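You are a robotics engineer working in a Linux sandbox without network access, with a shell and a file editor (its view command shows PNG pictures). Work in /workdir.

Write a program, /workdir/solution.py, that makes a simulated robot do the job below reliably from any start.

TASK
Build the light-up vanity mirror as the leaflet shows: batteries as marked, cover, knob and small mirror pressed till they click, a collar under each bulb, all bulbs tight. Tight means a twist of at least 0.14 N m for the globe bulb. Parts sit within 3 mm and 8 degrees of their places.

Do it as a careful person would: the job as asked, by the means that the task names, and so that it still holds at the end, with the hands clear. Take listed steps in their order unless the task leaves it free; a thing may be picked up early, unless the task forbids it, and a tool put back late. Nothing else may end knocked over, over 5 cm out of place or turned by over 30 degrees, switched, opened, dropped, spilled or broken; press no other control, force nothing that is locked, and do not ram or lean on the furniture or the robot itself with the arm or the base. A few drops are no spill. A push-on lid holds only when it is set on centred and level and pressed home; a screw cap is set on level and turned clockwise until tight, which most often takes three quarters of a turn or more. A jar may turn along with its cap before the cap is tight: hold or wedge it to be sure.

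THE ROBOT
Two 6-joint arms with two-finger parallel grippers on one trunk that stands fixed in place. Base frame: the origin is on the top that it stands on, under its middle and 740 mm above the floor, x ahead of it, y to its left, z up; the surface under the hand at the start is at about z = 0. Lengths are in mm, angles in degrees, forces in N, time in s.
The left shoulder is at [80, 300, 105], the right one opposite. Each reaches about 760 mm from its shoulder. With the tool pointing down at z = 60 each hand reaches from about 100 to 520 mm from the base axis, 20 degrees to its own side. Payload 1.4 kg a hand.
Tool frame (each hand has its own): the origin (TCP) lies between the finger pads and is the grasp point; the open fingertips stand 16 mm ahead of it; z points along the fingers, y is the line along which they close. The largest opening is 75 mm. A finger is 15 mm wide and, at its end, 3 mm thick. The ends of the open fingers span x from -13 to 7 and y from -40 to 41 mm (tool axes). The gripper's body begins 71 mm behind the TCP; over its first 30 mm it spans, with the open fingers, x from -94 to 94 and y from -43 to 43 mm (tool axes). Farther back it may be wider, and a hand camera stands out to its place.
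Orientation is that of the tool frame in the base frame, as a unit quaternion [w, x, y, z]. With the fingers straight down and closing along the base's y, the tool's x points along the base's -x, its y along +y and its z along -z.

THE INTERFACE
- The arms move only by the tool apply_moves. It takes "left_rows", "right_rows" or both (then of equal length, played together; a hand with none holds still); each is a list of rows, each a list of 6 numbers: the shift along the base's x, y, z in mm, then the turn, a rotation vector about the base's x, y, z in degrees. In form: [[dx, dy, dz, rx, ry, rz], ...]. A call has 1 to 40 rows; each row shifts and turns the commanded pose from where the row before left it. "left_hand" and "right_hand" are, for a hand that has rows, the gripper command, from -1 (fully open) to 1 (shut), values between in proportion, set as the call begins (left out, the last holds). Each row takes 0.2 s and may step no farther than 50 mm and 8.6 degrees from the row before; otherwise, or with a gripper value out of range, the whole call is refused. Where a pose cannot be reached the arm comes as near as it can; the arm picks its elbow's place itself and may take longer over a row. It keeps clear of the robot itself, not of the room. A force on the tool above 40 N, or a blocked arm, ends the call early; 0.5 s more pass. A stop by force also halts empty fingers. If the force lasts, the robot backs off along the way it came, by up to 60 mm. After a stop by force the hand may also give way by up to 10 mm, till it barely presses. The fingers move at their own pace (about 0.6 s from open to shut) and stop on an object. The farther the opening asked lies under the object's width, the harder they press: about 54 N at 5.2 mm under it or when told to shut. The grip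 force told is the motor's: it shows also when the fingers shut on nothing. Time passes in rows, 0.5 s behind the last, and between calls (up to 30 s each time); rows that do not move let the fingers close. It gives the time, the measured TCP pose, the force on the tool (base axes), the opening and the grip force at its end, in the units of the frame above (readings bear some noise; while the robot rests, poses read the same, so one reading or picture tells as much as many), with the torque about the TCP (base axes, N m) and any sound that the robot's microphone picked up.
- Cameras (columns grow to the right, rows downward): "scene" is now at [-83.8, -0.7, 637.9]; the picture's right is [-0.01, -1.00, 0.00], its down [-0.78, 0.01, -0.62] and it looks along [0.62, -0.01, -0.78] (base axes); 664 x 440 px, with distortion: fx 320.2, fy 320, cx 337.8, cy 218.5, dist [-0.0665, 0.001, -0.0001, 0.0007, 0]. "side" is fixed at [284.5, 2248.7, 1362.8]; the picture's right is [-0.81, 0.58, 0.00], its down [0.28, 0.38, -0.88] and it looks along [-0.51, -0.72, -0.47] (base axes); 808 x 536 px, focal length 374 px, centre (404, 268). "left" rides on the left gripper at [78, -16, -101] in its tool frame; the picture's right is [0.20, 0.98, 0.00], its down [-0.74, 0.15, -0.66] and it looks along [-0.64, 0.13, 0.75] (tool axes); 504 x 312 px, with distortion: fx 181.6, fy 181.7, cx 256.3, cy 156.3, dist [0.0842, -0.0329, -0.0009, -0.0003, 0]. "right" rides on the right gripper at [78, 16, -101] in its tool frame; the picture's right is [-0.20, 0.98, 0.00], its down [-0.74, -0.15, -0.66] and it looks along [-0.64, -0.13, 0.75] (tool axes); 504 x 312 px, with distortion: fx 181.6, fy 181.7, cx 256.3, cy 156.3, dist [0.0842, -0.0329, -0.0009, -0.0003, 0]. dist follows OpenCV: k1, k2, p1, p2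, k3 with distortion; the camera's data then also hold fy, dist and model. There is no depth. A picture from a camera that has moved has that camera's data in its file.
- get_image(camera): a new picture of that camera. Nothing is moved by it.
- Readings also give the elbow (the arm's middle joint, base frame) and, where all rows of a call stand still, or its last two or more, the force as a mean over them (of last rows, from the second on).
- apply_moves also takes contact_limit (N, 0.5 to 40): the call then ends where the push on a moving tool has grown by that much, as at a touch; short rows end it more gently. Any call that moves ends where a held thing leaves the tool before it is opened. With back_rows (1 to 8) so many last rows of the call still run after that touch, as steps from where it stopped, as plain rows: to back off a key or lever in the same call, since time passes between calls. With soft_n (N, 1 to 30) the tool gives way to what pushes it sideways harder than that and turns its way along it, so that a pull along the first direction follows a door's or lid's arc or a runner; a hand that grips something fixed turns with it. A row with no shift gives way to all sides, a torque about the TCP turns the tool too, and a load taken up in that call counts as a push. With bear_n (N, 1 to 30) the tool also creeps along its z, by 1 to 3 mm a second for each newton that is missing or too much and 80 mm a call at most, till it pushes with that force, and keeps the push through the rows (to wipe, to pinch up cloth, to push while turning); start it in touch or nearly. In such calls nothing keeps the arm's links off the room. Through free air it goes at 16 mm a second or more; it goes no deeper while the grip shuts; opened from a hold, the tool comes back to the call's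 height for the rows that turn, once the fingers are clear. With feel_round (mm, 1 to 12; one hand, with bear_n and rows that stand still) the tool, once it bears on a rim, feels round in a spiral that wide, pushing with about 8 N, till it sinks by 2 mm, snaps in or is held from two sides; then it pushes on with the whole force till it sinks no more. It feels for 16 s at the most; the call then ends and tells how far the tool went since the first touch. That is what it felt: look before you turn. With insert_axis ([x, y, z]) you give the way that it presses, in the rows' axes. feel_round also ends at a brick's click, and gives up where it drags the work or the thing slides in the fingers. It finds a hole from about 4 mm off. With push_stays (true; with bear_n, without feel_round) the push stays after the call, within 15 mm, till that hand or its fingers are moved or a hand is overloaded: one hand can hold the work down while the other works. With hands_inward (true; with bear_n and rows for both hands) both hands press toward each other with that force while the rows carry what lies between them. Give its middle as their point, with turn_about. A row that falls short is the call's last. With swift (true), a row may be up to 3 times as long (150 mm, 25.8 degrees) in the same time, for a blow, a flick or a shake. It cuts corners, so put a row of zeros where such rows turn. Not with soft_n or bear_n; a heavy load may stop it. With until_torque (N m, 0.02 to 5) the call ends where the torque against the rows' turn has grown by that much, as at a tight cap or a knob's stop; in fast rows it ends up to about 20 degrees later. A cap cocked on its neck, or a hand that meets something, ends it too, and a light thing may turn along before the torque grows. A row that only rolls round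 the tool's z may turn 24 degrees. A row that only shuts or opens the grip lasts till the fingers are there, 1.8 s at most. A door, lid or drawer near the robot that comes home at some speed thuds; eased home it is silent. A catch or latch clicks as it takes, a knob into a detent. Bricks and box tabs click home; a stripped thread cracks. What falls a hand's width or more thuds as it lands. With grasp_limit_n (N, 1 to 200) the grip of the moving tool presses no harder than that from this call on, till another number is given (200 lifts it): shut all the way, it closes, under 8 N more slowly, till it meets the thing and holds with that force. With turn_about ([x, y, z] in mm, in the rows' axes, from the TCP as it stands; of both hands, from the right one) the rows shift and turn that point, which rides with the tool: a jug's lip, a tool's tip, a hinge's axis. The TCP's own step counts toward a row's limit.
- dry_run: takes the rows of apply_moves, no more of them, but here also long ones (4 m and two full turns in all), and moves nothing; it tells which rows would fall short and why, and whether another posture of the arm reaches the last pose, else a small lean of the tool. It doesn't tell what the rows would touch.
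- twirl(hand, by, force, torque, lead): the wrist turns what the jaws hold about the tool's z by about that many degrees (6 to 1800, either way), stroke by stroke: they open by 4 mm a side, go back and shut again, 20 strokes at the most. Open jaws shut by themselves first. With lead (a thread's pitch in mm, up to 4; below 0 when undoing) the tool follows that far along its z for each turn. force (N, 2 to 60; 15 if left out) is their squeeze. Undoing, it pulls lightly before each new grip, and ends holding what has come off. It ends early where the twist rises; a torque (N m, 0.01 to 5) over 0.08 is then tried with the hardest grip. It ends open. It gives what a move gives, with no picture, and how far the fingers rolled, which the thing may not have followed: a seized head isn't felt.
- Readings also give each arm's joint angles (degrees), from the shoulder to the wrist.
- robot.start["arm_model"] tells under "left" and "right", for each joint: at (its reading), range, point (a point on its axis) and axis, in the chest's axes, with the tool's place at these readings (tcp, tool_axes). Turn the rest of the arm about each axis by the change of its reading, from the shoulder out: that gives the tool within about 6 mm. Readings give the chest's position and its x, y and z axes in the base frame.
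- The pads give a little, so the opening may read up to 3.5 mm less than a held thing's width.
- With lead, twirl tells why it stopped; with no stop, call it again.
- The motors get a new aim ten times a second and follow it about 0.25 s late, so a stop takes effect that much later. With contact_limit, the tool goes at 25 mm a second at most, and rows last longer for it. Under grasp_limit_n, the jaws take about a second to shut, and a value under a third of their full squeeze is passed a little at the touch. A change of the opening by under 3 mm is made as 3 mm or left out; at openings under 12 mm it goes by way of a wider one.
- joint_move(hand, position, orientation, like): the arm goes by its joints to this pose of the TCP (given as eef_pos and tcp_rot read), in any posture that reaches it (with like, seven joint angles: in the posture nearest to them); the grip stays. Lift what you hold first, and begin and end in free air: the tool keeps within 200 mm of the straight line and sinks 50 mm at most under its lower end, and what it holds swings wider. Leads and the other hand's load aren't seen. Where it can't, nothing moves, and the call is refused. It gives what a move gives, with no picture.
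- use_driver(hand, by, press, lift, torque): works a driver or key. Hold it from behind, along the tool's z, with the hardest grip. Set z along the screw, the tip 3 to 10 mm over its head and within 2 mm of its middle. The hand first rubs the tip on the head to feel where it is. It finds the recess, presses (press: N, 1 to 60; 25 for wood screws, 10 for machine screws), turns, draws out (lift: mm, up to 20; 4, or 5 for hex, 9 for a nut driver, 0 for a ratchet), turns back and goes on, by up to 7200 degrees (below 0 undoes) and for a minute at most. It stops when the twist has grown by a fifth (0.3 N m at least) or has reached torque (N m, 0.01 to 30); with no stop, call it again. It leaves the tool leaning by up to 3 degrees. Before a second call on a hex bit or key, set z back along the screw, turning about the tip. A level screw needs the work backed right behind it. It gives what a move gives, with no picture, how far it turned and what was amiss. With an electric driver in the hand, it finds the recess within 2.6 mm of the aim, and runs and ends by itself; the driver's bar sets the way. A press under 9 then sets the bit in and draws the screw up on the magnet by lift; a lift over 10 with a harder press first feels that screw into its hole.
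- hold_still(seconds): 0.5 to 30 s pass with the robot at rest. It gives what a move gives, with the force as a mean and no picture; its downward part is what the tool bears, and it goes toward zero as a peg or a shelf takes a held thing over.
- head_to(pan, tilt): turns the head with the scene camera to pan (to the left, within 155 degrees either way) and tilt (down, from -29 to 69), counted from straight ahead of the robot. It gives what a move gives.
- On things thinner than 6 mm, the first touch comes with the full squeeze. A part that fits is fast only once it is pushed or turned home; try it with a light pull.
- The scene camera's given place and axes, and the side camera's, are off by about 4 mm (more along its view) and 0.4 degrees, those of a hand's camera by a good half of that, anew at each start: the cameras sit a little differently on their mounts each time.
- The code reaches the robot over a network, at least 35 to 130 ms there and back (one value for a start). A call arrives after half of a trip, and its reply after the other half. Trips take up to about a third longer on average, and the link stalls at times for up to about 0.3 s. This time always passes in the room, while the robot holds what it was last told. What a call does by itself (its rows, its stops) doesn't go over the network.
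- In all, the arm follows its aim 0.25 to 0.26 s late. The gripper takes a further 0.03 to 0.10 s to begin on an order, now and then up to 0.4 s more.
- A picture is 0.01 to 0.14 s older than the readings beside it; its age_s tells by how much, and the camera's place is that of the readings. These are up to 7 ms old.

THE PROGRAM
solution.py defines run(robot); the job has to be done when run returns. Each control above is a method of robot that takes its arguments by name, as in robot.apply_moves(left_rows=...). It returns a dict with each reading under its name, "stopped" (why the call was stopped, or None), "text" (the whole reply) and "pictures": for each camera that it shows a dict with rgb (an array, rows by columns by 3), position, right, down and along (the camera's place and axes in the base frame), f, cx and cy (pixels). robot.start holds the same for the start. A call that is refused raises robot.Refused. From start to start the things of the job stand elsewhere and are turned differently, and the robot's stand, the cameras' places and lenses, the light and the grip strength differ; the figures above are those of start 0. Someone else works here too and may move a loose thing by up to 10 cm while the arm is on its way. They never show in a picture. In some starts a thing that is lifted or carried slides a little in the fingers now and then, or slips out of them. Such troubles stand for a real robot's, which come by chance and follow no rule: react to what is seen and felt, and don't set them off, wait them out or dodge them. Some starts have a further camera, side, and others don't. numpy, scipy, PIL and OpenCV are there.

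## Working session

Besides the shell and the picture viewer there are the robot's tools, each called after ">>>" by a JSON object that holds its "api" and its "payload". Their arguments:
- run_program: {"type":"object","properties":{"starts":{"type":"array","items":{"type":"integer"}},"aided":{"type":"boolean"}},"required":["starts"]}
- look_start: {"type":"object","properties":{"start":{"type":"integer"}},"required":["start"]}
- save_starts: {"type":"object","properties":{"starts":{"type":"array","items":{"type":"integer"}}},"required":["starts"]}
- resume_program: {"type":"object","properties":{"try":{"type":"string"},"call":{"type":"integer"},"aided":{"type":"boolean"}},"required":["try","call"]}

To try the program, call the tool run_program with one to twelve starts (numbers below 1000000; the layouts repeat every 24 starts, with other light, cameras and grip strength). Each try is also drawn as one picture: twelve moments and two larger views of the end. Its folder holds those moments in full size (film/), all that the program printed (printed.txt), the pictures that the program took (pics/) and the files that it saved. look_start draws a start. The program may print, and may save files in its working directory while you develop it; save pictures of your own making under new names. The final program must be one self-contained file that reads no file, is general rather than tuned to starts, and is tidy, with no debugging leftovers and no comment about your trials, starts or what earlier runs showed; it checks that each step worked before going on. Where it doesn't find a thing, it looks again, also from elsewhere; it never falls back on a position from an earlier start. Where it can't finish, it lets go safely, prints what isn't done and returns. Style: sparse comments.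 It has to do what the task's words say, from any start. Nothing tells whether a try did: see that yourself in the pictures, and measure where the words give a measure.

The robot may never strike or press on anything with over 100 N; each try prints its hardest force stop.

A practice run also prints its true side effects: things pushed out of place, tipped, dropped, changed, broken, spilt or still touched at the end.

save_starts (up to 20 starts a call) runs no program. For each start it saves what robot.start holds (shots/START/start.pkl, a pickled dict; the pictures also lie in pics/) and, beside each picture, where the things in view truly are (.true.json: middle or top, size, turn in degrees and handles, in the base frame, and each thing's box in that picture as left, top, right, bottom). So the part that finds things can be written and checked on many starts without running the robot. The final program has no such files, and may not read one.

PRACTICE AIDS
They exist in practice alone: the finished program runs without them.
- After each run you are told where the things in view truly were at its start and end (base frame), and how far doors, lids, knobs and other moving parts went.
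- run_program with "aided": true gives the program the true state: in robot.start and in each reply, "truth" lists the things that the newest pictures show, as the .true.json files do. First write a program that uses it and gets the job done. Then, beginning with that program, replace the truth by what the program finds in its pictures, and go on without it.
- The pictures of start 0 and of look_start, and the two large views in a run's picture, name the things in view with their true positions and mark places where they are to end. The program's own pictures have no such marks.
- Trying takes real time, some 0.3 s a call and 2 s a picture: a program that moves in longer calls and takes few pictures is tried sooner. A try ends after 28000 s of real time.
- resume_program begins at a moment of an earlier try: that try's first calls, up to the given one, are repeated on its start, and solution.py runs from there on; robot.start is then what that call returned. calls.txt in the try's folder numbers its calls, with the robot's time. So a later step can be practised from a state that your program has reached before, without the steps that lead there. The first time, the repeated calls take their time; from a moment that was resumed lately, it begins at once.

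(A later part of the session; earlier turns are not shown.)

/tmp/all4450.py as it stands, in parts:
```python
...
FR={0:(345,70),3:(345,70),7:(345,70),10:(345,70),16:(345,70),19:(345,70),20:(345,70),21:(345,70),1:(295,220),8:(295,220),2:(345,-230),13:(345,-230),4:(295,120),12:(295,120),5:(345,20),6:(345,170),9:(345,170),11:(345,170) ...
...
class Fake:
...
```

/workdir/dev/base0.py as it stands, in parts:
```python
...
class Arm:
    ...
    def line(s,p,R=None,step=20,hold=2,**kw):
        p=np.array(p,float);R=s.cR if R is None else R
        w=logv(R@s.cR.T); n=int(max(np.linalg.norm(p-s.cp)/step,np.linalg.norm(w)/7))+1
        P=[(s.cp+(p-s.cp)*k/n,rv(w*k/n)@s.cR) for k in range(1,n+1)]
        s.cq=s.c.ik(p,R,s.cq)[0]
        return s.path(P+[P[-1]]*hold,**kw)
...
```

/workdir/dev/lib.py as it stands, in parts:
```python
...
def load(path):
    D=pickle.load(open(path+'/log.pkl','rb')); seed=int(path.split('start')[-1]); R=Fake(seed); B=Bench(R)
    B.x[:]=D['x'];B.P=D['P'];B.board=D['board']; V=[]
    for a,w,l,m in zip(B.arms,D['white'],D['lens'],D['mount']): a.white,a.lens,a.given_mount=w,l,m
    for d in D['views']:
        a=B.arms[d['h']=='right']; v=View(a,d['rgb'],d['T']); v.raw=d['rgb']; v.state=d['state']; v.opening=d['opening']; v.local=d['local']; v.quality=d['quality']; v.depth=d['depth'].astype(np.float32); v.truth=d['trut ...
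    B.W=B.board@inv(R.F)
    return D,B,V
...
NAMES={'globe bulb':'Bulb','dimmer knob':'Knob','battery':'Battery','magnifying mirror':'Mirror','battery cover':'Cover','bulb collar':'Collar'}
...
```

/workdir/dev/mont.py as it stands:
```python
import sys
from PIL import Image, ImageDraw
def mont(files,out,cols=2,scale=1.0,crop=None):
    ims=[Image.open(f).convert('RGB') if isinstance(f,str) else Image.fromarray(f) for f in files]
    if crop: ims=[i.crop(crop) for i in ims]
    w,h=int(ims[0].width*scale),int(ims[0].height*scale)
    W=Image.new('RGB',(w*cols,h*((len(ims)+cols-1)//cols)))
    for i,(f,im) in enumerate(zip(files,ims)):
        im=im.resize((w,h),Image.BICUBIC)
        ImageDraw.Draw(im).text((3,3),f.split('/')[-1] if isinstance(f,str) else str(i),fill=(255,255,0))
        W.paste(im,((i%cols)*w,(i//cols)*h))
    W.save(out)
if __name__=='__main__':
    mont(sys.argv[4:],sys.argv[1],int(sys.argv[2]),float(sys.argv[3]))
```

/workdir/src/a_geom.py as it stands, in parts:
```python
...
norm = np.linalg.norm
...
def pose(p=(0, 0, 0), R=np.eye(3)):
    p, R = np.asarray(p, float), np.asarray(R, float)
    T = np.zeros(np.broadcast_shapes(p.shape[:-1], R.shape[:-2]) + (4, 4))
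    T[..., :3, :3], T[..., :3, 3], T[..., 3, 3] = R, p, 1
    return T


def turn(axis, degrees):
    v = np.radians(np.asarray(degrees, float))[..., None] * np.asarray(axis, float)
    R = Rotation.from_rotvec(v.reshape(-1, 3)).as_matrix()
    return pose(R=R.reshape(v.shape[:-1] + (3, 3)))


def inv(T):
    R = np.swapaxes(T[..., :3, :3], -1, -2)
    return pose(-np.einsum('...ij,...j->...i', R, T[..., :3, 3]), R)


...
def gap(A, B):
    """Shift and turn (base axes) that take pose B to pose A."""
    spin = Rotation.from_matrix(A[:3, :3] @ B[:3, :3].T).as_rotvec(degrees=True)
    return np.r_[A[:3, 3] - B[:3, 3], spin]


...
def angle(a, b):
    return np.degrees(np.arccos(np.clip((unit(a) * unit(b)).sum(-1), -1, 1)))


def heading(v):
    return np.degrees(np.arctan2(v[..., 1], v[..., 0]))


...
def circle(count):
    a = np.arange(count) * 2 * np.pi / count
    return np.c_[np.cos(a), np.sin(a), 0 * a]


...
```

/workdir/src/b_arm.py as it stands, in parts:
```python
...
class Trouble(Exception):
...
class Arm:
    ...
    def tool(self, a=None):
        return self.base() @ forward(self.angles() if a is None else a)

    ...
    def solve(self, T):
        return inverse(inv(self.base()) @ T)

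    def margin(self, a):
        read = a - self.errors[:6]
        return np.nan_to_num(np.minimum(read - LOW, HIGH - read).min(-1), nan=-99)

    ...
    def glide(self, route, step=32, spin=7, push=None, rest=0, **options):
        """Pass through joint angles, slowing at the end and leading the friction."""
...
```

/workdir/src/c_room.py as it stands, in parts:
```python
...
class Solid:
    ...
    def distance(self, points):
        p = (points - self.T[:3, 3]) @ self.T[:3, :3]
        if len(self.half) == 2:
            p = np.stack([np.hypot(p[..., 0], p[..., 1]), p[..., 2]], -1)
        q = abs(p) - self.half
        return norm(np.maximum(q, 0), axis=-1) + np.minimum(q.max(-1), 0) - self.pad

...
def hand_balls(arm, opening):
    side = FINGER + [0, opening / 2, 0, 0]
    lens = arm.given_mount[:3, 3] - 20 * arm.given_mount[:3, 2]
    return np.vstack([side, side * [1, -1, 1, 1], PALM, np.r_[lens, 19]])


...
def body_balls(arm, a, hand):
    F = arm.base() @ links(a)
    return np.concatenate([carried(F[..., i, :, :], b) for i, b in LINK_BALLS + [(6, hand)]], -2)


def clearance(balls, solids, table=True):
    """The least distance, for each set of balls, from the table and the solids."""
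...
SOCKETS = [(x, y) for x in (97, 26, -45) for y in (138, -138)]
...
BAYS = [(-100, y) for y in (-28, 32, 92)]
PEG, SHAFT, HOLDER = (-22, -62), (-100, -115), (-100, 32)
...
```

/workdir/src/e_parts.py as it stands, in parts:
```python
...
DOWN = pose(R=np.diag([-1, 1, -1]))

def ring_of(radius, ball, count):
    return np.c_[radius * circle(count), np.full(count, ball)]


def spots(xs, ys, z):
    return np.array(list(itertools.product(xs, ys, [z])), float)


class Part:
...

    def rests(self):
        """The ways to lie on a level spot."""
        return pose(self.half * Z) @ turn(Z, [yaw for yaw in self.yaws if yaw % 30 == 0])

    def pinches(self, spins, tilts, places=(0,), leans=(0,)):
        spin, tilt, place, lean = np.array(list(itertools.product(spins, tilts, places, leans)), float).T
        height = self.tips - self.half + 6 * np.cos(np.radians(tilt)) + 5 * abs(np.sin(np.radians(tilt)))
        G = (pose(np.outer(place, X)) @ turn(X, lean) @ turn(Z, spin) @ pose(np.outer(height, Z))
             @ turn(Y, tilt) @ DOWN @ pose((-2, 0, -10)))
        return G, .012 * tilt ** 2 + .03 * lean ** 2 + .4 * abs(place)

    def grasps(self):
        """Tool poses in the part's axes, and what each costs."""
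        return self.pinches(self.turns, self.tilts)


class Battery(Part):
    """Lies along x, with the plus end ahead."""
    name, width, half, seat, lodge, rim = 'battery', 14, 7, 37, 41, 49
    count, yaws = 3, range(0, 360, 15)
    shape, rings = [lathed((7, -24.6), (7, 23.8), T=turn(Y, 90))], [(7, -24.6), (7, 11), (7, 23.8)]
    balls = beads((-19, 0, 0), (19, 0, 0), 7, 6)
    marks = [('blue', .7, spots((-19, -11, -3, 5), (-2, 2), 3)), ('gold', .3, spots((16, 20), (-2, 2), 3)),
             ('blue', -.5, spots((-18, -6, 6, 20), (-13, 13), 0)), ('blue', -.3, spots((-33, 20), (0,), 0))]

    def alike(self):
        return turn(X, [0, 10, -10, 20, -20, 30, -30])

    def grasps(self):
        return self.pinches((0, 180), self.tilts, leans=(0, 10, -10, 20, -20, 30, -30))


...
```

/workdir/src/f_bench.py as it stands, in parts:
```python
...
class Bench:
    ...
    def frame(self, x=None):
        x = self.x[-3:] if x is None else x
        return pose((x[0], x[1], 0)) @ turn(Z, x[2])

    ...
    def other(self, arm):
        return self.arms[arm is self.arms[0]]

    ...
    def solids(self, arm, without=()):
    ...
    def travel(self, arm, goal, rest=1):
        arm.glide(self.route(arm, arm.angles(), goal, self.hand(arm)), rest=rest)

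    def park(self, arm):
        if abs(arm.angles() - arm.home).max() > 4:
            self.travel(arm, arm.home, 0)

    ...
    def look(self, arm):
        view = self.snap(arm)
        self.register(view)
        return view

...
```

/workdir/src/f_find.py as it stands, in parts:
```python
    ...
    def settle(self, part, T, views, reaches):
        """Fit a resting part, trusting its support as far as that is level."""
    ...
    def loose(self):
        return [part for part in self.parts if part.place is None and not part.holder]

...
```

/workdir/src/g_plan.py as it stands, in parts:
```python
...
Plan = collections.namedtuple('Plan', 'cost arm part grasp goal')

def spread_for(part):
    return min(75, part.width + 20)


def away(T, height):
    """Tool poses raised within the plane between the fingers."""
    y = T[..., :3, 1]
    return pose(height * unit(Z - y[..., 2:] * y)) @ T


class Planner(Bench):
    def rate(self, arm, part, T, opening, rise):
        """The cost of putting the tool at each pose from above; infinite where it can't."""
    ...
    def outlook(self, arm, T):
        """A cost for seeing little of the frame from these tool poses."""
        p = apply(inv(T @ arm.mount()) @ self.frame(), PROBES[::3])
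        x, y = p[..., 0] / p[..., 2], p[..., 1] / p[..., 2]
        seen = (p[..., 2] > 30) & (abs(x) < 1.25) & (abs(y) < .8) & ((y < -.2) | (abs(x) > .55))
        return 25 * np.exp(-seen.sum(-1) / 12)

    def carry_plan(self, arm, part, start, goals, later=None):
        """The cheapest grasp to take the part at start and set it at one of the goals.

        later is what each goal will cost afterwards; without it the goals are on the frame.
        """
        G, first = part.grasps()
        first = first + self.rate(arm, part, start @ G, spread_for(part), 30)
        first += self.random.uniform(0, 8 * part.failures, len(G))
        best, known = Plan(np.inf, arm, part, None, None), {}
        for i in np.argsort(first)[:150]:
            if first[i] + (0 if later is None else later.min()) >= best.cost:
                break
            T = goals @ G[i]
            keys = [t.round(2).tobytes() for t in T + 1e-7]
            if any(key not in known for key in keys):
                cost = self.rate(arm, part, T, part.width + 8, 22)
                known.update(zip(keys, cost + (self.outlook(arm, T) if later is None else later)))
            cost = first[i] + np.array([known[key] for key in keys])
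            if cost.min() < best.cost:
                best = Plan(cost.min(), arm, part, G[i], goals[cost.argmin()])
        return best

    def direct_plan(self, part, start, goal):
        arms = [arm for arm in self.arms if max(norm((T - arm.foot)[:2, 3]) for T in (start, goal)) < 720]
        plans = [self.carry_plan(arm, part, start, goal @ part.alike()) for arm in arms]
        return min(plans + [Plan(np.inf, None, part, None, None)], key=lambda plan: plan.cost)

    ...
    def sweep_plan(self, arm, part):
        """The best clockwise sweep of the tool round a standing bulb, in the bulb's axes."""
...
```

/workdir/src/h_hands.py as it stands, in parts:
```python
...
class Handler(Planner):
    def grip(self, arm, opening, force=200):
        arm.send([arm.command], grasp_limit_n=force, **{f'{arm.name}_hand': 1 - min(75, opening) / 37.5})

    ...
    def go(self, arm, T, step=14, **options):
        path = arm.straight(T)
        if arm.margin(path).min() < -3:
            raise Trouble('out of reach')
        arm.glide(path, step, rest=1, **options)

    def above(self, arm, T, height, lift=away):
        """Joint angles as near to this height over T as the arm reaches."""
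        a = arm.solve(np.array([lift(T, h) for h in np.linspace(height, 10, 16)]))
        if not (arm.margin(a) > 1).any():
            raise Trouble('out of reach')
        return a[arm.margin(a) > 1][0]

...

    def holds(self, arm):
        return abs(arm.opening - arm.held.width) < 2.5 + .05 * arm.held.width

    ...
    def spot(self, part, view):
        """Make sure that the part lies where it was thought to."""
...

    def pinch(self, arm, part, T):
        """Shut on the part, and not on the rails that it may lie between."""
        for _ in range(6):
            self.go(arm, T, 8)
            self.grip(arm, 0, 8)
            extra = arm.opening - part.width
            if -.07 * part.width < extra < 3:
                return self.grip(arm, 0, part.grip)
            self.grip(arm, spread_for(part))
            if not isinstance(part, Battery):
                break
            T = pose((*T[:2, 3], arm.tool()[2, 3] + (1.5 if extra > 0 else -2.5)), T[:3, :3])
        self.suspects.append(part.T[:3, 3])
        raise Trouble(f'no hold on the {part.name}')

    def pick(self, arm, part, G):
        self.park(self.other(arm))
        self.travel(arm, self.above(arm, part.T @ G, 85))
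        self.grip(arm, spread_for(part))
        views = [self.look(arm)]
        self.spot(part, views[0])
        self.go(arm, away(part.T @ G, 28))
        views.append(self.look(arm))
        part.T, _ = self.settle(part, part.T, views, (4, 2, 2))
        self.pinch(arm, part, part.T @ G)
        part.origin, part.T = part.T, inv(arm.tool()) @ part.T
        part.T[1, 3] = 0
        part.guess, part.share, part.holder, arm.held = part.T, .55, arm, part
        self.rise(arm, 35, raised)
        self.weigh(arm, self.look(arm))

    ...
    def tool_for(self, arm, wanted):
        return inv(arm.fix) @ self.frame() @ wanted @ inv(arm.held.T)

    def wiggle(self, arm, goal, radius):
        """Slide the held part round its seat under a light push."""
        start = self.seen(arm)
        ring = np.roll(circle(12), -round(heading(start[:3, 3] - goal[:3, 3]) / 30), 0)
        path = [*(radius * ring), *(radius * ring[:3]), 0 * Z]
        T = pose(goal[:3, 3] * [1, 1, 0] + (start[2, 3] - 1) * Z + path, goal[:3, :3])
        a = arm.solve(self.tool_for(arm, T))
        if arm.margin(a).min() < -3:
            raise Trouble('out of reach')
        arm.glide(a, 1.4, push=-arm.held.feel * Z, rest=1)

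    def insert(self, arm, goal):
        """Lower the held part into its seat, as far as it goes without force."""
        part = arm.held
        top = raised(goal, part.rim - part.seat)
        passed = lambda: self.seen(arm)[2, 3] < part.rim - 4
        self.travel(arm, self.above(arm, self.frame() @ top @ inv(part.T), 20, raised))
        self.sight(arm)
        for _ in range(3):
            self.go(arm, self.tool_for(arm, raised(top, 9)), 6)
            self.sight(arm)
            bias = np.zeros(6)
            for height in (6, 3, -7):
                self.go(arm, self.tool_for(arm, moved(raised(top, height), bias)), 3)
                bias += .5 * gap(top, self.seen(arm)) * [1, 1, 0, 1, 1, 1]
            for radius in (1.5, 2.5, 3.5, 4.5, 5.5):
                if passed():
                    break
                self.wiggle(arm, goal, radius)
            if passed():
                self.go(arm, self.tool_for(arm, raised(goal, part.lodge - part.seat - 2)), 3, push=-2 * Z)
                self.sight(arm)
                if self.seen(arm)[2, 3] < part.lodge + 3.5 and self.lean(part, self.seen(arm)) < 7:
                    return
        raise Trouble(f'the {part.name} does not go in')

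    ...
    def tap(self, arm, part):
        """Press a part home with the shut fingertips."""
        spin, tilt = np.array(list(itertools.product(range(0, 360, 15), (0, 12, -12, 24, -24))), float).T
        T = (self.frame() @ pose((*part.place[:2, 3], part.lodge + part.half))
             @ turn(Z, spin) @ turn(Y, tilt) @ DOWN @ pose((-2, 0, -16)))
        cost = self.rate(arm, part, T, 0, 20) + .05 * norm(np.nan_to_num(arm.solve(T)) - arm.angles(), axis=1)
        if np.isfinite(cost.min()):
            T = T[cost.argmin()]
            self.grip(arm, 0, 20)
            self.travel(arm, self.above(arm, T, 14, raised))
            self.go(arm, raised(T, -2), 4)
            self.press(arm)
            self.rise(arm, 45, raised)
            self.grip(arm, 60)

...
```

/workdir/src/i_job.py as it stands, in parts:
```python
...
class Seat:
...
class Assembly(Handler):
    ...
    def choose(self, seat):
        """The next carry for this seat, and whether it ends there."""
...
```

```bash
cd /workdir; cat > dev/p1.py <<'EOF'
# planner dry test on the true poses of all layouts
exec(open('dev/lib.py').read())
import json
def true_parts(s):
    T={}
    for f in glob.glob(f'shots/{s}/pics/*.true.json'):
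        for t in json.load(open(f))['things']:
            if t['name'] in NAMES: T[(t['name'],tuple(t['centre']))]=t
    out=[]
    for t in T.values():
        k=globals()[NAMES[t['name']]]
        if k is Bulb: out.append(k(pose(t['centre'])@turn(Z,t['yaw'])@turn(Y,t['tilt'])@pose(13*Z)))
        else: out.append(k(pose(t['centre'])@turn(Z,t['yaw'])))
    return out
def setup(s):
    R=Fake(s); B=Assembly(R); B.x[-3:]=(*FR[s],0); B.board=B.frame(); B.surveyed=True; B.parts=true_parts(s)
    B.seats=[Seat(Battery,xy,-90) for xy in BAYS]+[Seat(Cover,HOLDER,90),Seat(Knob,SHAFT),Seat(Mirror,PEG)]+[Seat(k,xy) for k in (Collar,Bulb) for xy in SOCKETS]
    return B
if __name__=='__main__':
  for s in eval(sys.argv[1]):
    B=setup(s); t0=time.time(); line=[]
    for seat in B.seats:
        if not [p for p in B.loose() if isinstance(p,seat.kind)]: line.append(seat.kind.__name__[:3]+'?'); continue
        txt=seat.kind.__name__[:3]
        for k in range(4):
            try: plan,final=B.choose(seat)
            except Trouble: txt+='!'; continue
            p=plan.part; txt+='%s%s%.0f(%.0f,%.0f)'%(':' if final else '~',plan.arm.name[0].upper(),plan.cost,angle((p.T@plan.grasp)[:3,2],-Z),angle((plan.goal@plan.grasp)[:3,2],-Z))
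            p.T=plan.goal
            if final:
                p.place=inv(B.frame())@p.T
                if seat.kind is Bulb:
                    m,G=max((B.sweep_plan(a,p) for a in B.arms),key=lambda o:o[0]); txt+='s%s'%('X' if G is None else '%d/%.0f'%(5*len(G)-5,angle(G[0][:3,2],-Z)))
                break
        else: txt+='FAIL'+str([p.T[:2,3].round() for p in B.loose() if isinstance(p,seat.kind)])
        line.append(txt)
    print(s,'%.0fs'%(time.time()-t0),' '.join(line),flush=True)
EOF
export OMP_NUM_THREADS=1 OPENBLAS_NUM_THREADS=1; (python dev/p1.py "[5,0,2,18]" > /tmp/a.txt 2>&1 &  python dev/p1.py "[1,6,17,23]" > /tmp/b.txt 2>&1; wait); cat /tmp/a.txt /tmp/b.txt
```

```text
5 48s Bat:R21(10,10) Bat:R21(10,14) Bat:R21(10,10) Cov:L16(0,0) Kno? Mir:R4(0,0) Col:L7(0,0) Col:R8(10,10) Col:L5(0,0) Col:R6(0,0) Col:R23(20,20) Col? Bul:L8(10,10)s155/17 Bul:L33(31,35)s155/17 Bul~L32(14,1):L27(33,40)s155/9 Bul:R34(23,55)s155/9 Bul~R59(9,16):L29(23,50)s155/9 Bul!!!!FAIL[array([ 330., -174.])]
0 112s Bat:R22(10,10) Bat~R25(10,10):R19(10,14) Bat~R25(0,0):L20(10,10) Cov:L17(0,0) Kno? Mir? Col:L7(0,0) Col:R9(10,10) Col:L5(0,0) Col:R7(0,0) Col:L5(0,0) Col:R5(0,0) Bul:L7(10,10)s155/9 Bul:R9(15,15)s150/17 Bul~R35(14,1):L32(23,50)s155/9 Bul~R31(8,12):R26(38,35)s155/9 Bul!!~L262(34,33)~L36(9,9)FAIL[array([183., 191.]), array([345., 410.])] Bul~L43(3,3)~R34(7,7)~R36(14,14)~R31(1,1)FAIL[array([183., 191.]), array([ 305., -310.])]
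2 44s Bat:R17(10,10) Bat:R24(0,0) Bat:R25(20,20) Cov:R34(20,20) Kno:R9(10,10) Mir:R28(30,30) Col:R8(0,0) Col:R6(0,0) Col:L15(20,20) Col:R30(30,30) Col? Col? Bul:L33(23,55)s155/17 Bul~R42(22,9):R31(33,40)s155/9 Bul~L32(14,1):L27(33,40)s155/9 Bul~R33(11,11):R27(38,35)s155/9 Bul!!!!FAIL[array([ 315., -420.])] Bul!!!!FAIL[array([ 315., -420.])]
18 6s Bat:L18(10,10) Bat!~L24(0,0):L18(10,10) Bat? Cov!!!!FAIL[array([389., 928.])] Kno? Mir:L5(10,10) Col:L22(10,10) Col:L9(10,10) Col? Col? Col? Col? Bul:L17(20,20)s125/25 Bul:L28(34,40)s155/9 Bul:L34(32,45)s150/17 Bul? Bul? Bul?
1 99s Bat:R32(20,20) Bat:L33(20,22) Bat~R26(0,10):L26(0,0) Cov:L17(0,0) Kno:R9(10,10) Mir? Col:L6(0,0) Col:L7(0,0) Col:L7(0,0) Col:R8(10,10) Col:L7(10,10) Col:R18(20,20) Bul:L31(39,35)s155/9 Bul:R31(36,40)s155/9 Bul~R37(11,12):L33(23,50)s155/9 Bul!!!!FAIL[array([424., 414.]), array([257.,  29.])] Bul!!!!FAIL[array([424., 414.]), array([257.,  29.])] Bul!!!!FAIL[array([424., 414.]), array([257.,  29.])]
6 25s Bat:R25(10,14) Bat~R26(0,0):L23(10,10) Bat~R23(0,0):L21(10,14) Cov:L17(0,0) Kno? Mir? Col:L6(0,0) Col:L11(10,10) Col:L10(10,10) Col:R8(10,10) Col:L12(10,10) Col:R6(10,10) Bul:L8(5,5)s155/9 Bul:R28(34,40)s140/25 Bul:L32(27,50)s155/9 Bul~R68(17,9):R26(33,40)s155/17 Bul~L43(16,16):L26(33,40)s155/9 Bul~L31(1,1):L28(38,35)s155/9
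17 34s Bat:L20(10,10) Bat:L26(10,10) Bat!!!!FAIL[array([ 261., -135.])] Cov:L20(10,10) Kno? Mir? Col:L9(0,0) Col:L6(0,0) Col:L7(0,0) Col:L8(10,10) Col:L12(10,10) Col:L13(10,10) Bul:L32(34,40)s155/9 Bul~L36(21,22):R27(33,40)s155/9 Bul~L41(16,16):L34(23,50)s155/9 Bul~L30(4,3):R26(33,40)s155/9 Bul~L54(4,3):L28(33,40)s155/9 Bul~L61(14,2):L28(33,40)s155/9
23 109s Bat? Bat? Bat? Cov~L76(30,30):L13(10,10) Kno? Mir:L5(0,0) Col:L25(10,10) Col!!!!FAIL[array([461., 849.])] Col!!!!FAIL[array([461., 849.])] Col!!!!FAIL[array([461., 849.])] Col!!!!FAIL[array([461., 849.])] Col!!!!FAIL[array([461., 849.])] Bul~L38(16,7):L31(33,40)s125/25 Bul~L55(4,3):L27(33,40)s155/9 Bul!!!!FAIL[array([480., 798.]), array([412., 264.])] Bul!!!!FAIL[array([480., 798.]), array([412., 264.])] Bul!!!!FAIL[array([480., 798.]), array([412., 264.])] Bul!!!!FAIL[array([480., 798.]), array([412., 264.])]
```

```bash
cd /workdir; cat > dev/p2.py <<'EOF'
exec(open('dev/p1.py').read().split("if __name__")[0])
def neck(s=22):
    spin,tilt=np.array(list(itertools.product(range(0,360,15),range(50,120,8))),float).T
    return pose((0,0,-s))@turn(Z,spin)@turn(Y,tilt)@DOWN@pose((0,0,-7))
for s in range(24):
    B=setup(s)
    for p in B.parts:
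        G,c=p.grasps(); c=c*(not isinstance(p,Bulb))
        f=lambda G,c,o:min((c+B.rate(a,p,p.T@G,o,30)).min() for a in B.arms)
        c20=f(G,c,spread_for(p))
        if c20>(14 if isinstance(p,Bulb) else 22):
            print(s,p.name,(p.T[:3,3]-B.frame()[:3,3]).round(),'hd %.0f tilt %.0f'%(heading(p.T[:3,2 if isinstance(p,Bulb) else 0]),angle(p.T[:3,2],Z)),'r %.0f'%min(norm((p.T-a.foot)[:2,3]) for a in B.arms),'| %.0f %.0f'%(c20,f(G,c,p.width+10)),'neck %.0f'%f(neck(),0,38) if isinstance(p,Bulb) else '')
EOF
python dev/p2.py
```

```text
0 bulb [-162.  121.   20.] hd -32 tilt 74 r 164 | inf 3 neck 15
0 bulb [130. 235.  29.] hd -104 tilt 74 r 415 | inf inf neck 4
1 bulb [129. 194.  28.] hd -27 tilt 74 r 382 | inf inf neck inf
1 bulb [ -38. -191.   28.] hd 145 tilt 74 r 335 | inf inf neck inf
2 bulb [ -30. -190.   29.] hd 12 tilt 74 r 282 | inf inf neck inf
4 bulb [-165. -270.   20.] hd -143 tilt 92 r 166 | inf 1 neck 5
4 bulb [  27. -194.   41.] hd 10 tilt 47 r 346 | 33 16 neck inf
4 battery [  20. -270.   15.] hd 171 tilt 0 r 296 | inf inf 
5 bulb [ -15. -194.   29.] hd 177 tilt 74 r 297 | inf inf neck 13
6 bulb [ 117. -272.   29.] hd -162 tilt 74 r 448 | 16 11 neck 2
7 battery [  20. -450.    7.] hd 176 tilt 0 r 315 | inf inf 
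8 bulb [-79. 280.  29.] hd -6 tilt 74 r 254 | inf inf neck 36
8 bulb [-146. -230.   29.] hd 118 tilt 74 r 303 | 27 inf neck inf
9 bulb [ -90. -206.   29.] hd -24 tilt 74 r 329 | inf inf neck 27
9 bulb [ -40. -198.   41.] hd -168 tilt 47 r 366 | inf 8 neck 11
9 battery [ -25. -275.   15.] hd -14 tilt 0 r 325 | inf 27 
11 bulb [ 25. 449.  20.] hd 156 tilt 93 r 445 | 41 25 neck 7
12 battery [  -8. -480.    7.] hd 43 tilt 0 r 235 | inf inf 
14 bulb [-173.  316.   20.] hd 105 tilt 74 r 176 | inf 1 neck 3
14 bulb [  45. -206.   29.] hd -28 tilt 74 r 393 | inf inf neck inf
14 battery [  13. -281.   15.] hd -176 tilt 0 r 329 | 27 5 
15 bulb [-144. -264.   29.] hd -91 tilt 74 r 249 | 16 21 neck inf
15 bulb [  53. -196.   29.] hd 28 tilt 74 r 435 | inf inf neck inf
16 bulb [ -6. 281.  28.] hd 13 tilt 74 r 284 | inf inf neck inf
16 bulb [ -36. -195.   29.] hd 168 tilt 74 r 304 | inf inf neck inf
16 bulb [ 182. -238.   29.] hd 127 tilt 74 r 486 | 15 7 neck 3
17 bulb [ 197. -243.   29.] hd 62 tilt 74 r 486 | 17 16 neck inf
17 battery [ -34. -455.    7.] hd -3 tilt 0 r 260 | inf inf 
18 cover [ 94. 408.  18.] hd -177 tilt 0 r 709 | inf inf 
20 bulb [203. 254.  29.] hd 11 tilt 74 r 489 | inf 5 neck inf
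20 bulb [  71. -196.   29.] hd 9 tilt 74 r 397 | inf inf neck inf
21 bulb [-171.  296.   20.] hd 81 tilt 74 r 132 | inf 5 neck 28
21 bulb [ 18. 194.  29.] hd -168 tilt 74 r 305 | inf inf neck inf
21 battery [-116. -473.    7.] hd -156 tilt 0 r 198 | inf inf 
22 bulb [134. 268.  29.] hd 106 tilt 74 r 441 | inf inf neck 4
22 bulb [ 90. 281.  29.] hd 5 tilt 74 r 405 | inf inf neck inf
22 battery [  37. -452.    7.] hd 168 tilt 0 r 323 | inf inf 
23 collar [166. 329.  17.] hd -84 tilt 0 r 680 | inf inf 
23 bulb [185. 278.  29.] hd 50 tilt 74 r 651 | inf inf neck inf
23 bulb [ 117. -256.   29.] hd 73 tilt 74 r 354 | inf inf neck 7
23 cover [-45. 406.  18.] hd -89 tilt 0 r 654 | 54 54 
```

```bash
cd /workdir; cat > dev/p2.py <<'EOF'
exec(open('dev/p1.py').read().split("if __name__")[0])
def fam(s,depth,skews=(0,),dx=(0,),dy=(0,)):
    spin,tilt,skew,x,y=np.array(list(itertools.product(range(0,360,10),(60,74,90,-74,-90,47,-47),skews,dx,dy)),float).T
    return pose((0,0,-s))@turn(Z,spin)@turn(Y,tilt)@DOWN@turn(Z,skew)@pose(np.c_[x,y,0*x+depth-16])
def room(B,p,G,o):
    best=-9
    for a in B.arms:
        T=p.T@G; q=a.solve(T); ok=(a.margin(q)>3)&(T[:,2,2]<-.6)
        if not ok.any(): continue
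        S=[s for s in B.solids(None,[p]) if s.distance(p.T[:3,3])<250]
        best=max(best,clearance(body_balls(a,q[ok],hand_balls(a,o)),S).max())
    return best
for s in range(24):
    B=setup(s)
    for p in B.parts:
        if not isinstance(p,Bulb): continue
        r0=room(B,p,fam(0,12),56)
        if r0>3: continue
        print(s,(p.T[:3,3]-B.frame()[:3,3]).round(),'hd %.0f tilt %.0f'%(heading(p.T[:3,2]),angle(p.T[:3,2],Z)),'| %.1f | o48 %.1f d5 %.1f d5skew %.1f off %.1f | neck %.1f off %.1f thread %.1f'%(r0,room(B,p,fam(0,12),48),room(B,p,fam(0,5),48),room(B,p,fam(0,5,(-25,0,25),(-2,)),48),room(B,p,fam(0,5,(-25,0,25),(-2,),(-6,-3,3,6)),56),room(B,p,fam(23,5,dx=(-2,)),34),room(B,p,fam(23,5,dx=(-2,),dy=(-6,-3,3,6)),42),room(B,p,fam(36,4,dx=(-2,)),22)))
EOF
python dev/p2.py
```

```text
0 [-162.  121.   20.] hd -32 tilt 74 | 2.9 | o48 3.5 d5 10.1 d5skew 12.7 off 12.6 | neck 7.2 off 7.6 thread 4.5
0 [130. 235.  29.] hd -104 tilt 74 | -2.4 | o48 1.4 d5 2.1 d5skew 5.8 off 6.0 | neck 9.2 off 9.2 thread 6.7
1 [129. 194.  28.] hd -27 tilt 74 | -5.5 | o48 -3.1 d5 2.4 d5skew 5.3 off 5.1 | neck 7.5 off 7.5 thread -0.8
1 [ -38. -191.   28.] hd 145 tilt 74 | -4.2 | o48 -2.4 d5 2.1 d5skew 5.7 off 6.4 | neck -0.2 off 0.7 thread -2.0
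2 [ -30. -190.   29.] hd 12 tilt 74 | -3.4 | o48 -2.4 d5 1.9 d5skew 4.1 off 5.5 | neck 4.0 off 0.7 thread 6.7
4 [-165. -270.   20.] hd -143 tilt 92 | 2.5 | o48 3.2 d5 10.1 d5skew 12.7 off 13.1 | neck 9.4 off 10.5 thread 3.9
4 [  27. -194.   41.] hd 10 tilt 47 | 1.6 | o48 4.5 d5 5.9 d5skew 15.3 off 16.0 | neck 4.4 off 2.3 thread 4.3
5 [ -15. -194.   29.] hd 177 tilt 74 | -5.0 | o48 -2.9 d5 -1.2 d5skew 1.1 off 2.8 | neck 4.7 off 0.1 thread 6.7
6 [ 117. -272.   29.] hd -162 tilt 74 | 2.7 | o48 3.7 d5 5.8 d5skew 14.2 off 15.0 | neck 8.6 off 8.6 thread 5.5
8 [-79. 280.  29.] hd -6 tilt 74 | -2.4 | o48 -2.3 d5 3.8 d5skew 4.9 off 6.7 | neck 3.6 off 5.6 thread 6.7
8 [-146. -230.   29.] hd 118 tilt 74 | 0.5 | o48 0.2 d5 3.0 d5skew 10.9 off 13.7 | neck -3.7 off 1.4 thread -3.3
9 [ -90. -206.   29.] hd -24 tilt 74 | -3.1 | o48 -3.7 d5 2.9 d5skew 2.8 off 4.7 | neck 3.8 off 0.4 thread 6.7
9 [ -40. -198.   41.] hd -168 tilt 47 | 1.5 | o48 3.5 d5 6.4 d5skew 10.6 off 10.9 | neck 4.2 off 2.5 thread 4.3
10 [166. 269.  29.] hd -15 tilt 74 | 2.9 | o48 3.6 d5 10.2 d5skew 13.9 off 14.0 | neck 8.5 off 8.5 thread 6.7
14 [-173.  316.   20.] hd 105 tilt 74 | 2.9 | o48 3.5 d5 10.4 d5skew 11.0 off 11.0 | neck 4.6 off 5.2 thread 4.9
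14 [  45. -206.   29.] hd -28 tilt 74 | -3.3 | o48 -3.1 d5 2.5 d5skew 4.1 off 5.6 | neck 4.3 off 1.7 thread 4.9
15 [  53. -196.   29.] hd 28 tilt 74 | -3.1 | o48 -1.6 d5 -0.4 d5skew 6.5 off 6.0 | neck -1.5 off 1.7 thread -3.6
16 [ -6. 281.  28.] hd 13 tilt 74 | -3.4 | o48 -3.4 d5 2.8 d5skew 4.0 off 5.0 | neck -1.6 off 0.8 thread 0.7
16 [ -36. -195.   29.] hd 168 tilt 74 | -4.6 | o48 -2.4 d5 -1.2 d5skew 3.0 off 4.0 | neck 1.9 off 1.4 thread 4.1
17 [ 197. -243.   29.] hd 62 tilt 74 | -2.4 | o48 -1.5 d5 2.8 d5skew 3.4 off 3.2 | neck -2.7 off -1.1 thread -1.0
20 [203. 254.  29.] hd 11 tilt 74 | 2.9 | o48 3.6 d5 10.0 d5skew 9.8 off 9.1 | neck 5.6 off 6.4 thread 5.9
20 [  71. -196.   29.] hd 9 tilt 74 | -4.8 | o48 -2.2 d5 -1.5 d5skew 0.9 off 2.1 | neck 2.2 off 0.4 thread 5.4
21 [-171.  296.   20.] hd 81 tilt 74 | 2.9 | o48 3.5 d5 10.4 d5skew 10.4 off 10.9 | neck 8.2 off 8.2 thread 5.7
21 [ 18. 194.  29.] hd -168 tilt 74 | -5.5 | o48 -3.0 d5 -0.7 d5skew 0.4 off 1.7 | neck 2.5 off 0.4 thread 4.8
22 [134. 268.  29.] hd 106 tilt 74 | -0.9 | o48 1.0 d5 1.2 d5skew 9.9 off 11.2 | neck 8.6 off 8.6 thread 6.7
22 [ 90. 281.  29.] hd 5 tilt 74 | -2.4 | o48 -3.1 d5 2.9 d5skew 4.9 off 6.2 | neck 1.1 off 2.8 thread 5.1
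22 [ 226. -303.   29.] hd -38 tilt 74 | 2.9 | o48 3.6 d5 10.2 d5skew 13.9 off 13.7 | neck 5.6 off 5.9 thread 3.9
23 [185. 278.  29.] hd 50 tilt 74 | -9.0 | o48 -9.0 d5 -9.0 d5skew -9.0 off -9.0 | neck -9.0 off -9.0 thread -9.0
23 [ 117. -256.   29.] hd 73 tilt 74 | -2.4 | o48 -3.7 d5 2.3 d5skew 2.8 off 6.2 | neck 9.0 off 9.2 thread 6.7
```

```bash
cd /workdir; cat > dev/ed.py <<'EOF'
def sub(path, old, new, count=1):
    path='/workdir/src/'+path if '/' not in path else path
    s=open(path).read(); assert old in s,(path,old); open(path,'w').write(s.replace(old,new,count))
def between(path, a, b, new):
    path='/workdir/src/'+path if '/' not in path else path
    s=open(path).read(); i=s.index(a); j=s.index(b,i+1) if b else len(s); open(path,'w').write(s[:i]+new+s[j:])
EOF
python - <<'EOF'
exec(open('/workdir/dev/ed.py').read())
sub('e_parts.py',"def ring_of(","Grasp = collections.namedtuple('Grasp', 'T cost width spread')\n\n\ndef combinations(*ranges):\n    return np.array(list(itertools.product(*ranges)), float).T\n\n\ndef ring_of(")
sub('e_parts.py',"    return np.array(list(itertools.product(xs, ys, [z])), float)\n","    return combinations(xs, ys, [z]).T\n")
between('e_parts.py',"    def pinches(","class Battery",'''    def pinches(self, width, spins, places=(0,), leans=(0,), extra=0):
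        spin, tilt, place, lean = combinations(spins, self.tilts, places, leans)
        height = self.tips - self.half + 6 * np.cos(np.radians(tilt)) + 5 * abs(np.sin(np.radians(tilt)))
        G = (pose(np.outer(place, X)) @ turn(X, lean) @ turn(Z, spin) @ pose(np.outer(height, Z))
             @ turn(Y, tilt) @ DOWN @ pose((-2, 0, -10)))
        cost = extra + .012 * tilt ** 2 + .03 * lean ** 2 + .4 * abs(place)
        return [Grasp(G, cost, width, min(75, width + 20)), Grasp(G, cost + 7, width, width + 11)]

    def grasps(self, final):
        """Families of tool poses in the part's axes; some do only for moving it elsewhere."""
        return self.pinches(self.width, self.turns)


''')
sub('e_parts.py','''    def grasps(self):
        return self.pinches((0, 180), self.tilts, leans=(0, 10, -10, 20, -20, 30, -30))
''','''    def grasps(self, final):
        across = self.pinches(self.width, (0, 180), leans=(0, 10, -10, 20, -20))
        return across if final else across + self.pinches(49.5, (90, 270), extra=10)
''')
sub('e_parts.py','''    def grasps(self):
        return self.pinches(self.turns, self.tilts, (0, 15, -15, 35, -35, 60, -60, 85, -85))
''','''    def grasps(self, final):
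        return self.pinches(self.width, self.turns, (0, 15, -15, 35, -35, 60, -60, 85, -85))
''')
between('e_parts.py',"    def grasps(self):\n        spin, tilt","    def rests",'''    def grasps(self, final):
        def family(tilts, skews, station, depth, cost, width, spread):
            spin, tilt, skew = combinations(self.turns, tilts, skews)
            G = (pose(-station * Z) @ turn(Z, spin) @ turn(Y, tilt) @ DOWN @ turn(Z, skew)
                 @ pose((depth / 6 - 2.5, 0, depth - 16)))
            return Grasp(G, cost + .1 * abs(skew) + final * np.clip(1.2 * tilt, 0, 25), width, spread)

        if final:
            tilts = range(-60, 61, 5)
            return [family(tilts, [0], 0, 12, 0, 40, 60), family(tilts, [0], 0, 7, 7, 40, 50)]
        tilts = [sign * t for t in (0, 30, 47, 60, 74, 88, 102, 116, 130) for sign in (1, -1)]
        return [family(tilts, [0], 0, 12, 0, 40, 60), family(tilts[4:12], (0, 25, -25), 0, 5.5, 7, 40, 49),
                family(tilts[4:12], [0], 36, 4, 12, 13.8, 24)]

''')
between('g_plan.py',"def spread_for","def away","")
between('g_plan.py',"        G, first = part.grasps()","    def direct_plan",'''        options = []
        for family in part.grasps(later is None):
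            cost = family.cost + self.rate(arm, part, start @ family.T, family.spread, 30)
            cost += self.random.uniform(0, 8 * part.failures, len(cost))
            options += [family._replace(T=G, cost=c) for G, c in zip(family.T, cost) if c < np.inf]
        best, known = Plan(np.inf, arm, part, None, None), {}
        for grasp in sorted(options, key=lambda grasp: grasp.cost):
            if grasp.cost + (0 if later is None else later.min()) >= best.cost:
                break
            T = goals @ grasp.T
            keys = [t.tobytes() for t in (T + 1e-7).round(2) + 0]
            if any(key not in known for key in keys):
                cost = self.rate(arm, part, T, grasp.width + 8, 22)
                known.update(zip(keys, cost + (self.outlook(arm, T) if later is None else later)))
            cost = grasp.cost + np.array([known[key] for key in keys])
            if cost.min() < best.cost:
                best = Plan(cost.min(), arm, part, grasp, goals[cost.argmin()])
        return best

''')
sub('h_hands.py',"return abs(arm.opening - arm.held.width) < 2.5 + .05 * arm.held.width","return abs(arm.opening - arm.held.grasp.width) < 2.5 + .05 * arm.held.grasp.width")
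between('h_hands.py',"    def pinch(","        part.origin",'''    def pinch(self, arm, part, grasp):
        """Shut on the part, and not on the rails that it may lie between."""
        T = part.T @ grasp.T
        for _ in range(6):
            self.go(arm, T, 8)
            for radius in (2, 3.5):
                if gap(arm.tool(), T)[2] > 3.5:
                    self.circle_round(arm, T, radius, 2)
            self.grip(arm, 0, 8)
            extra = arm.opening - grasp.width
            if -.07 * grasp.width < extra < 3:
                return self.grip(arm, 0, part.grip)
            self.grip(arm, grasp.spread)
            if not isinstance(part, Battery):
                break
            T = pose((*T[:2, 3], arm.tool()[2, 3] + (1.5 if extra > 0 else -2.5)), T[:3, :3])
        self.suspects.append(part.T[:3, 3])
        raise Trouble(f'no hold on the {part.name}')

    def pick(self, arm, part, grasp):
        self.park(self.other(arm))
        self.travel(arm, self.above(arm, part.T @ grasp.T, 85))
        self.grip(arm, grasp.spread)
        views = [self.look(arm)]
        self.spot(part, views[0])
        self.go(arm, away(part.T @ grasp.T, 28))
        views.append(self.look(arm))
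        part.T, _ = self.settle(part, part.T, views, (4, 2, 2))
        self.pinch(arm, part, grasp)
        part.grasp = grasp
''')
between('h_hands.py',"    def wiggle(","    def insert(","")
sub('h_hands.py',"self.wiggle(arm, goal, radius)","self.circle_round(arm, self.tool_for(arm, top), radius, part.feel)")
sub('h_hands.py',"    def holds(",'''    def circle_round(self, arm, T, radius, force):
        """Slide once round T at the tool's present height, under a light push."""
        now = arm.tool()
        ring = radius * np.roll(circle(12), -round(heading(gap(now, T)) / 30), 0)
        a = arm.solve(pose(np.vstack([ring, ring[:3], 0 * Z]) + (*T[:2, 3], now[2, 3] - 1), T[:3, :3]))
        if arm.margin(a).min() < -3:
            raise Trouble('out of reach')
        arm.glide(a, 1.4, push=-force * Z, rest=1)

    def holds(''')
sub('h_hands.py',"spin, tilt = np.array(list(itertools.product(range(0, 360, 15), (0, 12, -12, 24, -24))), float).T","spin, tilt = combinations(range(0, 360, 15), (0, 12, -12, 24, -24))")
sub('/workdir/dev/p1.py',"plan.grasp)","plan.grasp.T)",2)
sub('/workdir/dev/p1.py',"txt+='%s%s%.0f(%.0f,%.0f)'%(':' if final else '~',plan.arm.name[0].upper(),plan.cost,","txt+='%s%s%.0f[%.0f](%.0f,%.0f)'%(':' if final else '~',plan.arm.name[0].upper(),plan.cost,plan.grasp.spread,")
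sub('/workdir/dev/p1.py',"line.append(seat.kind.__name__[:3]+'?'); continue","continue")
sub('/workdir/dev/p1.py',"        line.append(txt)","        if not final or '~' in txt or '!' in txt or plan.cost>33: line.append(txt)\n        if 'FAIL' in txt: B.parts=[p for p in B.parts if p.place is not None or not isinstance(p,seat.kind)]")
EOF
export OMP_NUM_THREADS=1 OPENBLAS_NUM_THREADS=1; (timeout 550 python dev/p1.py "[5,0,2,18,4,7,9]" > /tmp/a.txt 2>&1 &  timeout 550 python dev/p1.py "[1,6,17,23,16,21,22]" > /tmp/b.txt 2>&1; wait); cat /tmp/a.txt /tmp/b.txt
```

```text
5 32s Bul~L32[60](14,0):L27[60](33,40)s155/9 Bul:R34[60](23,55)s155/9 Bul~R53[24](20,19):L29[60](23,50)s155/9 Bul~R30[60](14,0):R26[60](38,35)s155/9
0 47s Bat~R25[34](10,10):R19[34](10,14) Bat~R25[34](0,0):L20[34](10,10) Bul~L44[24](14,0):L28[60](33,40)s155/9 Bul~R30[60](14,0):R26[60](33,40)s155/9 Bul~L41[49](14,0):L25[60](33,40)s155/9 Bul~R31[60](5,15):R26[60](38,35)s155/9
2 28s Cov:R34[50](20,20) Bul~R43[60](30,0):R31[60](33,40)s155/9 Bul~L32[60](14,0):L27[60](33,40)s155/9 Bul~R44[24](0,0):R27[60](38,35)s155/9 Bul~R33[60](14,14):R27[60](33,40)s155/9
18 6s Bat~L28[70](0,0):L16[34](10,10) Cov!!!!FAIL[array([389., 928.])] Bul:L34[60](32,45)s150/17
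4 53s Bat~R26[34](0,10):R23[34](10,14) Bat!~R92[70](20,0)~L38[34](0,0)~L40[34](10,10)FAIL[array([295., 480.])] Bul~R46[49](4,14):R36[60](23,50)s155/9 Bul:R39[50](31,40)s155/9
7 20s Bat~R31[70](0,0):L20[34](10,10) Col~R9[64](10,10):L4[64](0,0) Bul:L34[60](27,50)s155/9 Bul~L30[60](14,0):L26[60](33,40)s155/9 Bul:R35[60](24,50)s155/9
9 44s Bat~R60[25](14,10):L24[34](10,14) Bul~L33[60](14,0):L28[60](33,40)s155/9 Bul~R44[24](0,14):R27[60](33,40)s155/17 Bul~L29[60](0,0):L26[60](33,40)s155/9 Bul~R44[60](28,28):R30[60](18,55)s155/9
1 29s Bat~R26[34](0,10):L26[34](0,0) Bul~L47[49](0,0):L30[60](33,40)s155/9 Bul~L45[49](0,0):L29[60](38,35)s155/9 Bul~R35[60](14,15):L31[60](23,50)s155/9
6 32s Bat:L36[25](14,10) Bat~R23[34](0,0):L21[34](10,14) Bul~R40[49](14,14):R26[60](33,40)s155/17 Bul~L47[24](14,15):L27[60](33,40)s155/9 Bul~L32[60](0,0):L28[60](38,35)s155/9
17 41s Bat~R47[70](0,0):L20[34](10,14) Bul~L41[60](28,28):R27[60](33,40)s155/9 Bul~L42[60](14,15):L34[60](23,50)s155/9 Bul~L30[60](0,0):R26[60](33,40)s155/9 Bul~L29[60](0,0):L28[60](33,40)s155/9 Bul~L36[60](14,0):L28[60](33,40)s155/9
23 44s Cov~L76[50](30,30):L13[50](10,10) Col!!!!FAIL[array([461., 849.])] Bul~L48[24](0,0):L31[60](33,40)s125/25 Bul~L34[60](0,0):L27[60](33,40)s155/9 Bul~L33[60](0,0):L30[60](33,40)s150/17 Bul!!!!FAIL[array([480., 798.])]
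16 47s Bat~R26[34](10,10):L21[34](10,10) Bul~L34[60](14,0):L30[60](38,35)s155/9 Bul~L48[49](29,0):L28[60](33,40)s155/9 Bul~R53[24](20,14):R26[60](38,35)s155/9 Bul~L30[60](5,15):L25[60](33,40)s155/9 Bul~R38[49](14,0):R26[60](38,35)s155/9
21 58s Bat~R25[34](0,0):R19[34](10,14) Bat~R34[70](0,0):L21[34](10,10) Bul:R35[60](29,45)s155/9 Bul~L41[49](0,14):R31[60](18,55)s155/9 Bul~L55[24](14,14):L26[60](33,40)s155/9 Bul~L42[60](5,15):R30[60](18,55)s155/9
22 41s Bat:R33[34](20,22) Bat~R42[60](0,0):L20[34](10,10) Bul~L47[49](14,0):L30[60](38,35)s155/9 Bul~R44[60](14,15):R32[60](18,55)s140/25 Bul~L51[24](0,0):L28[60](33,40)s155/9 Bul~L33[60](0,0):L30[60](38,35)s155/17 Bul~R46[49](20,15):L32[60](18,55)s155/9
```

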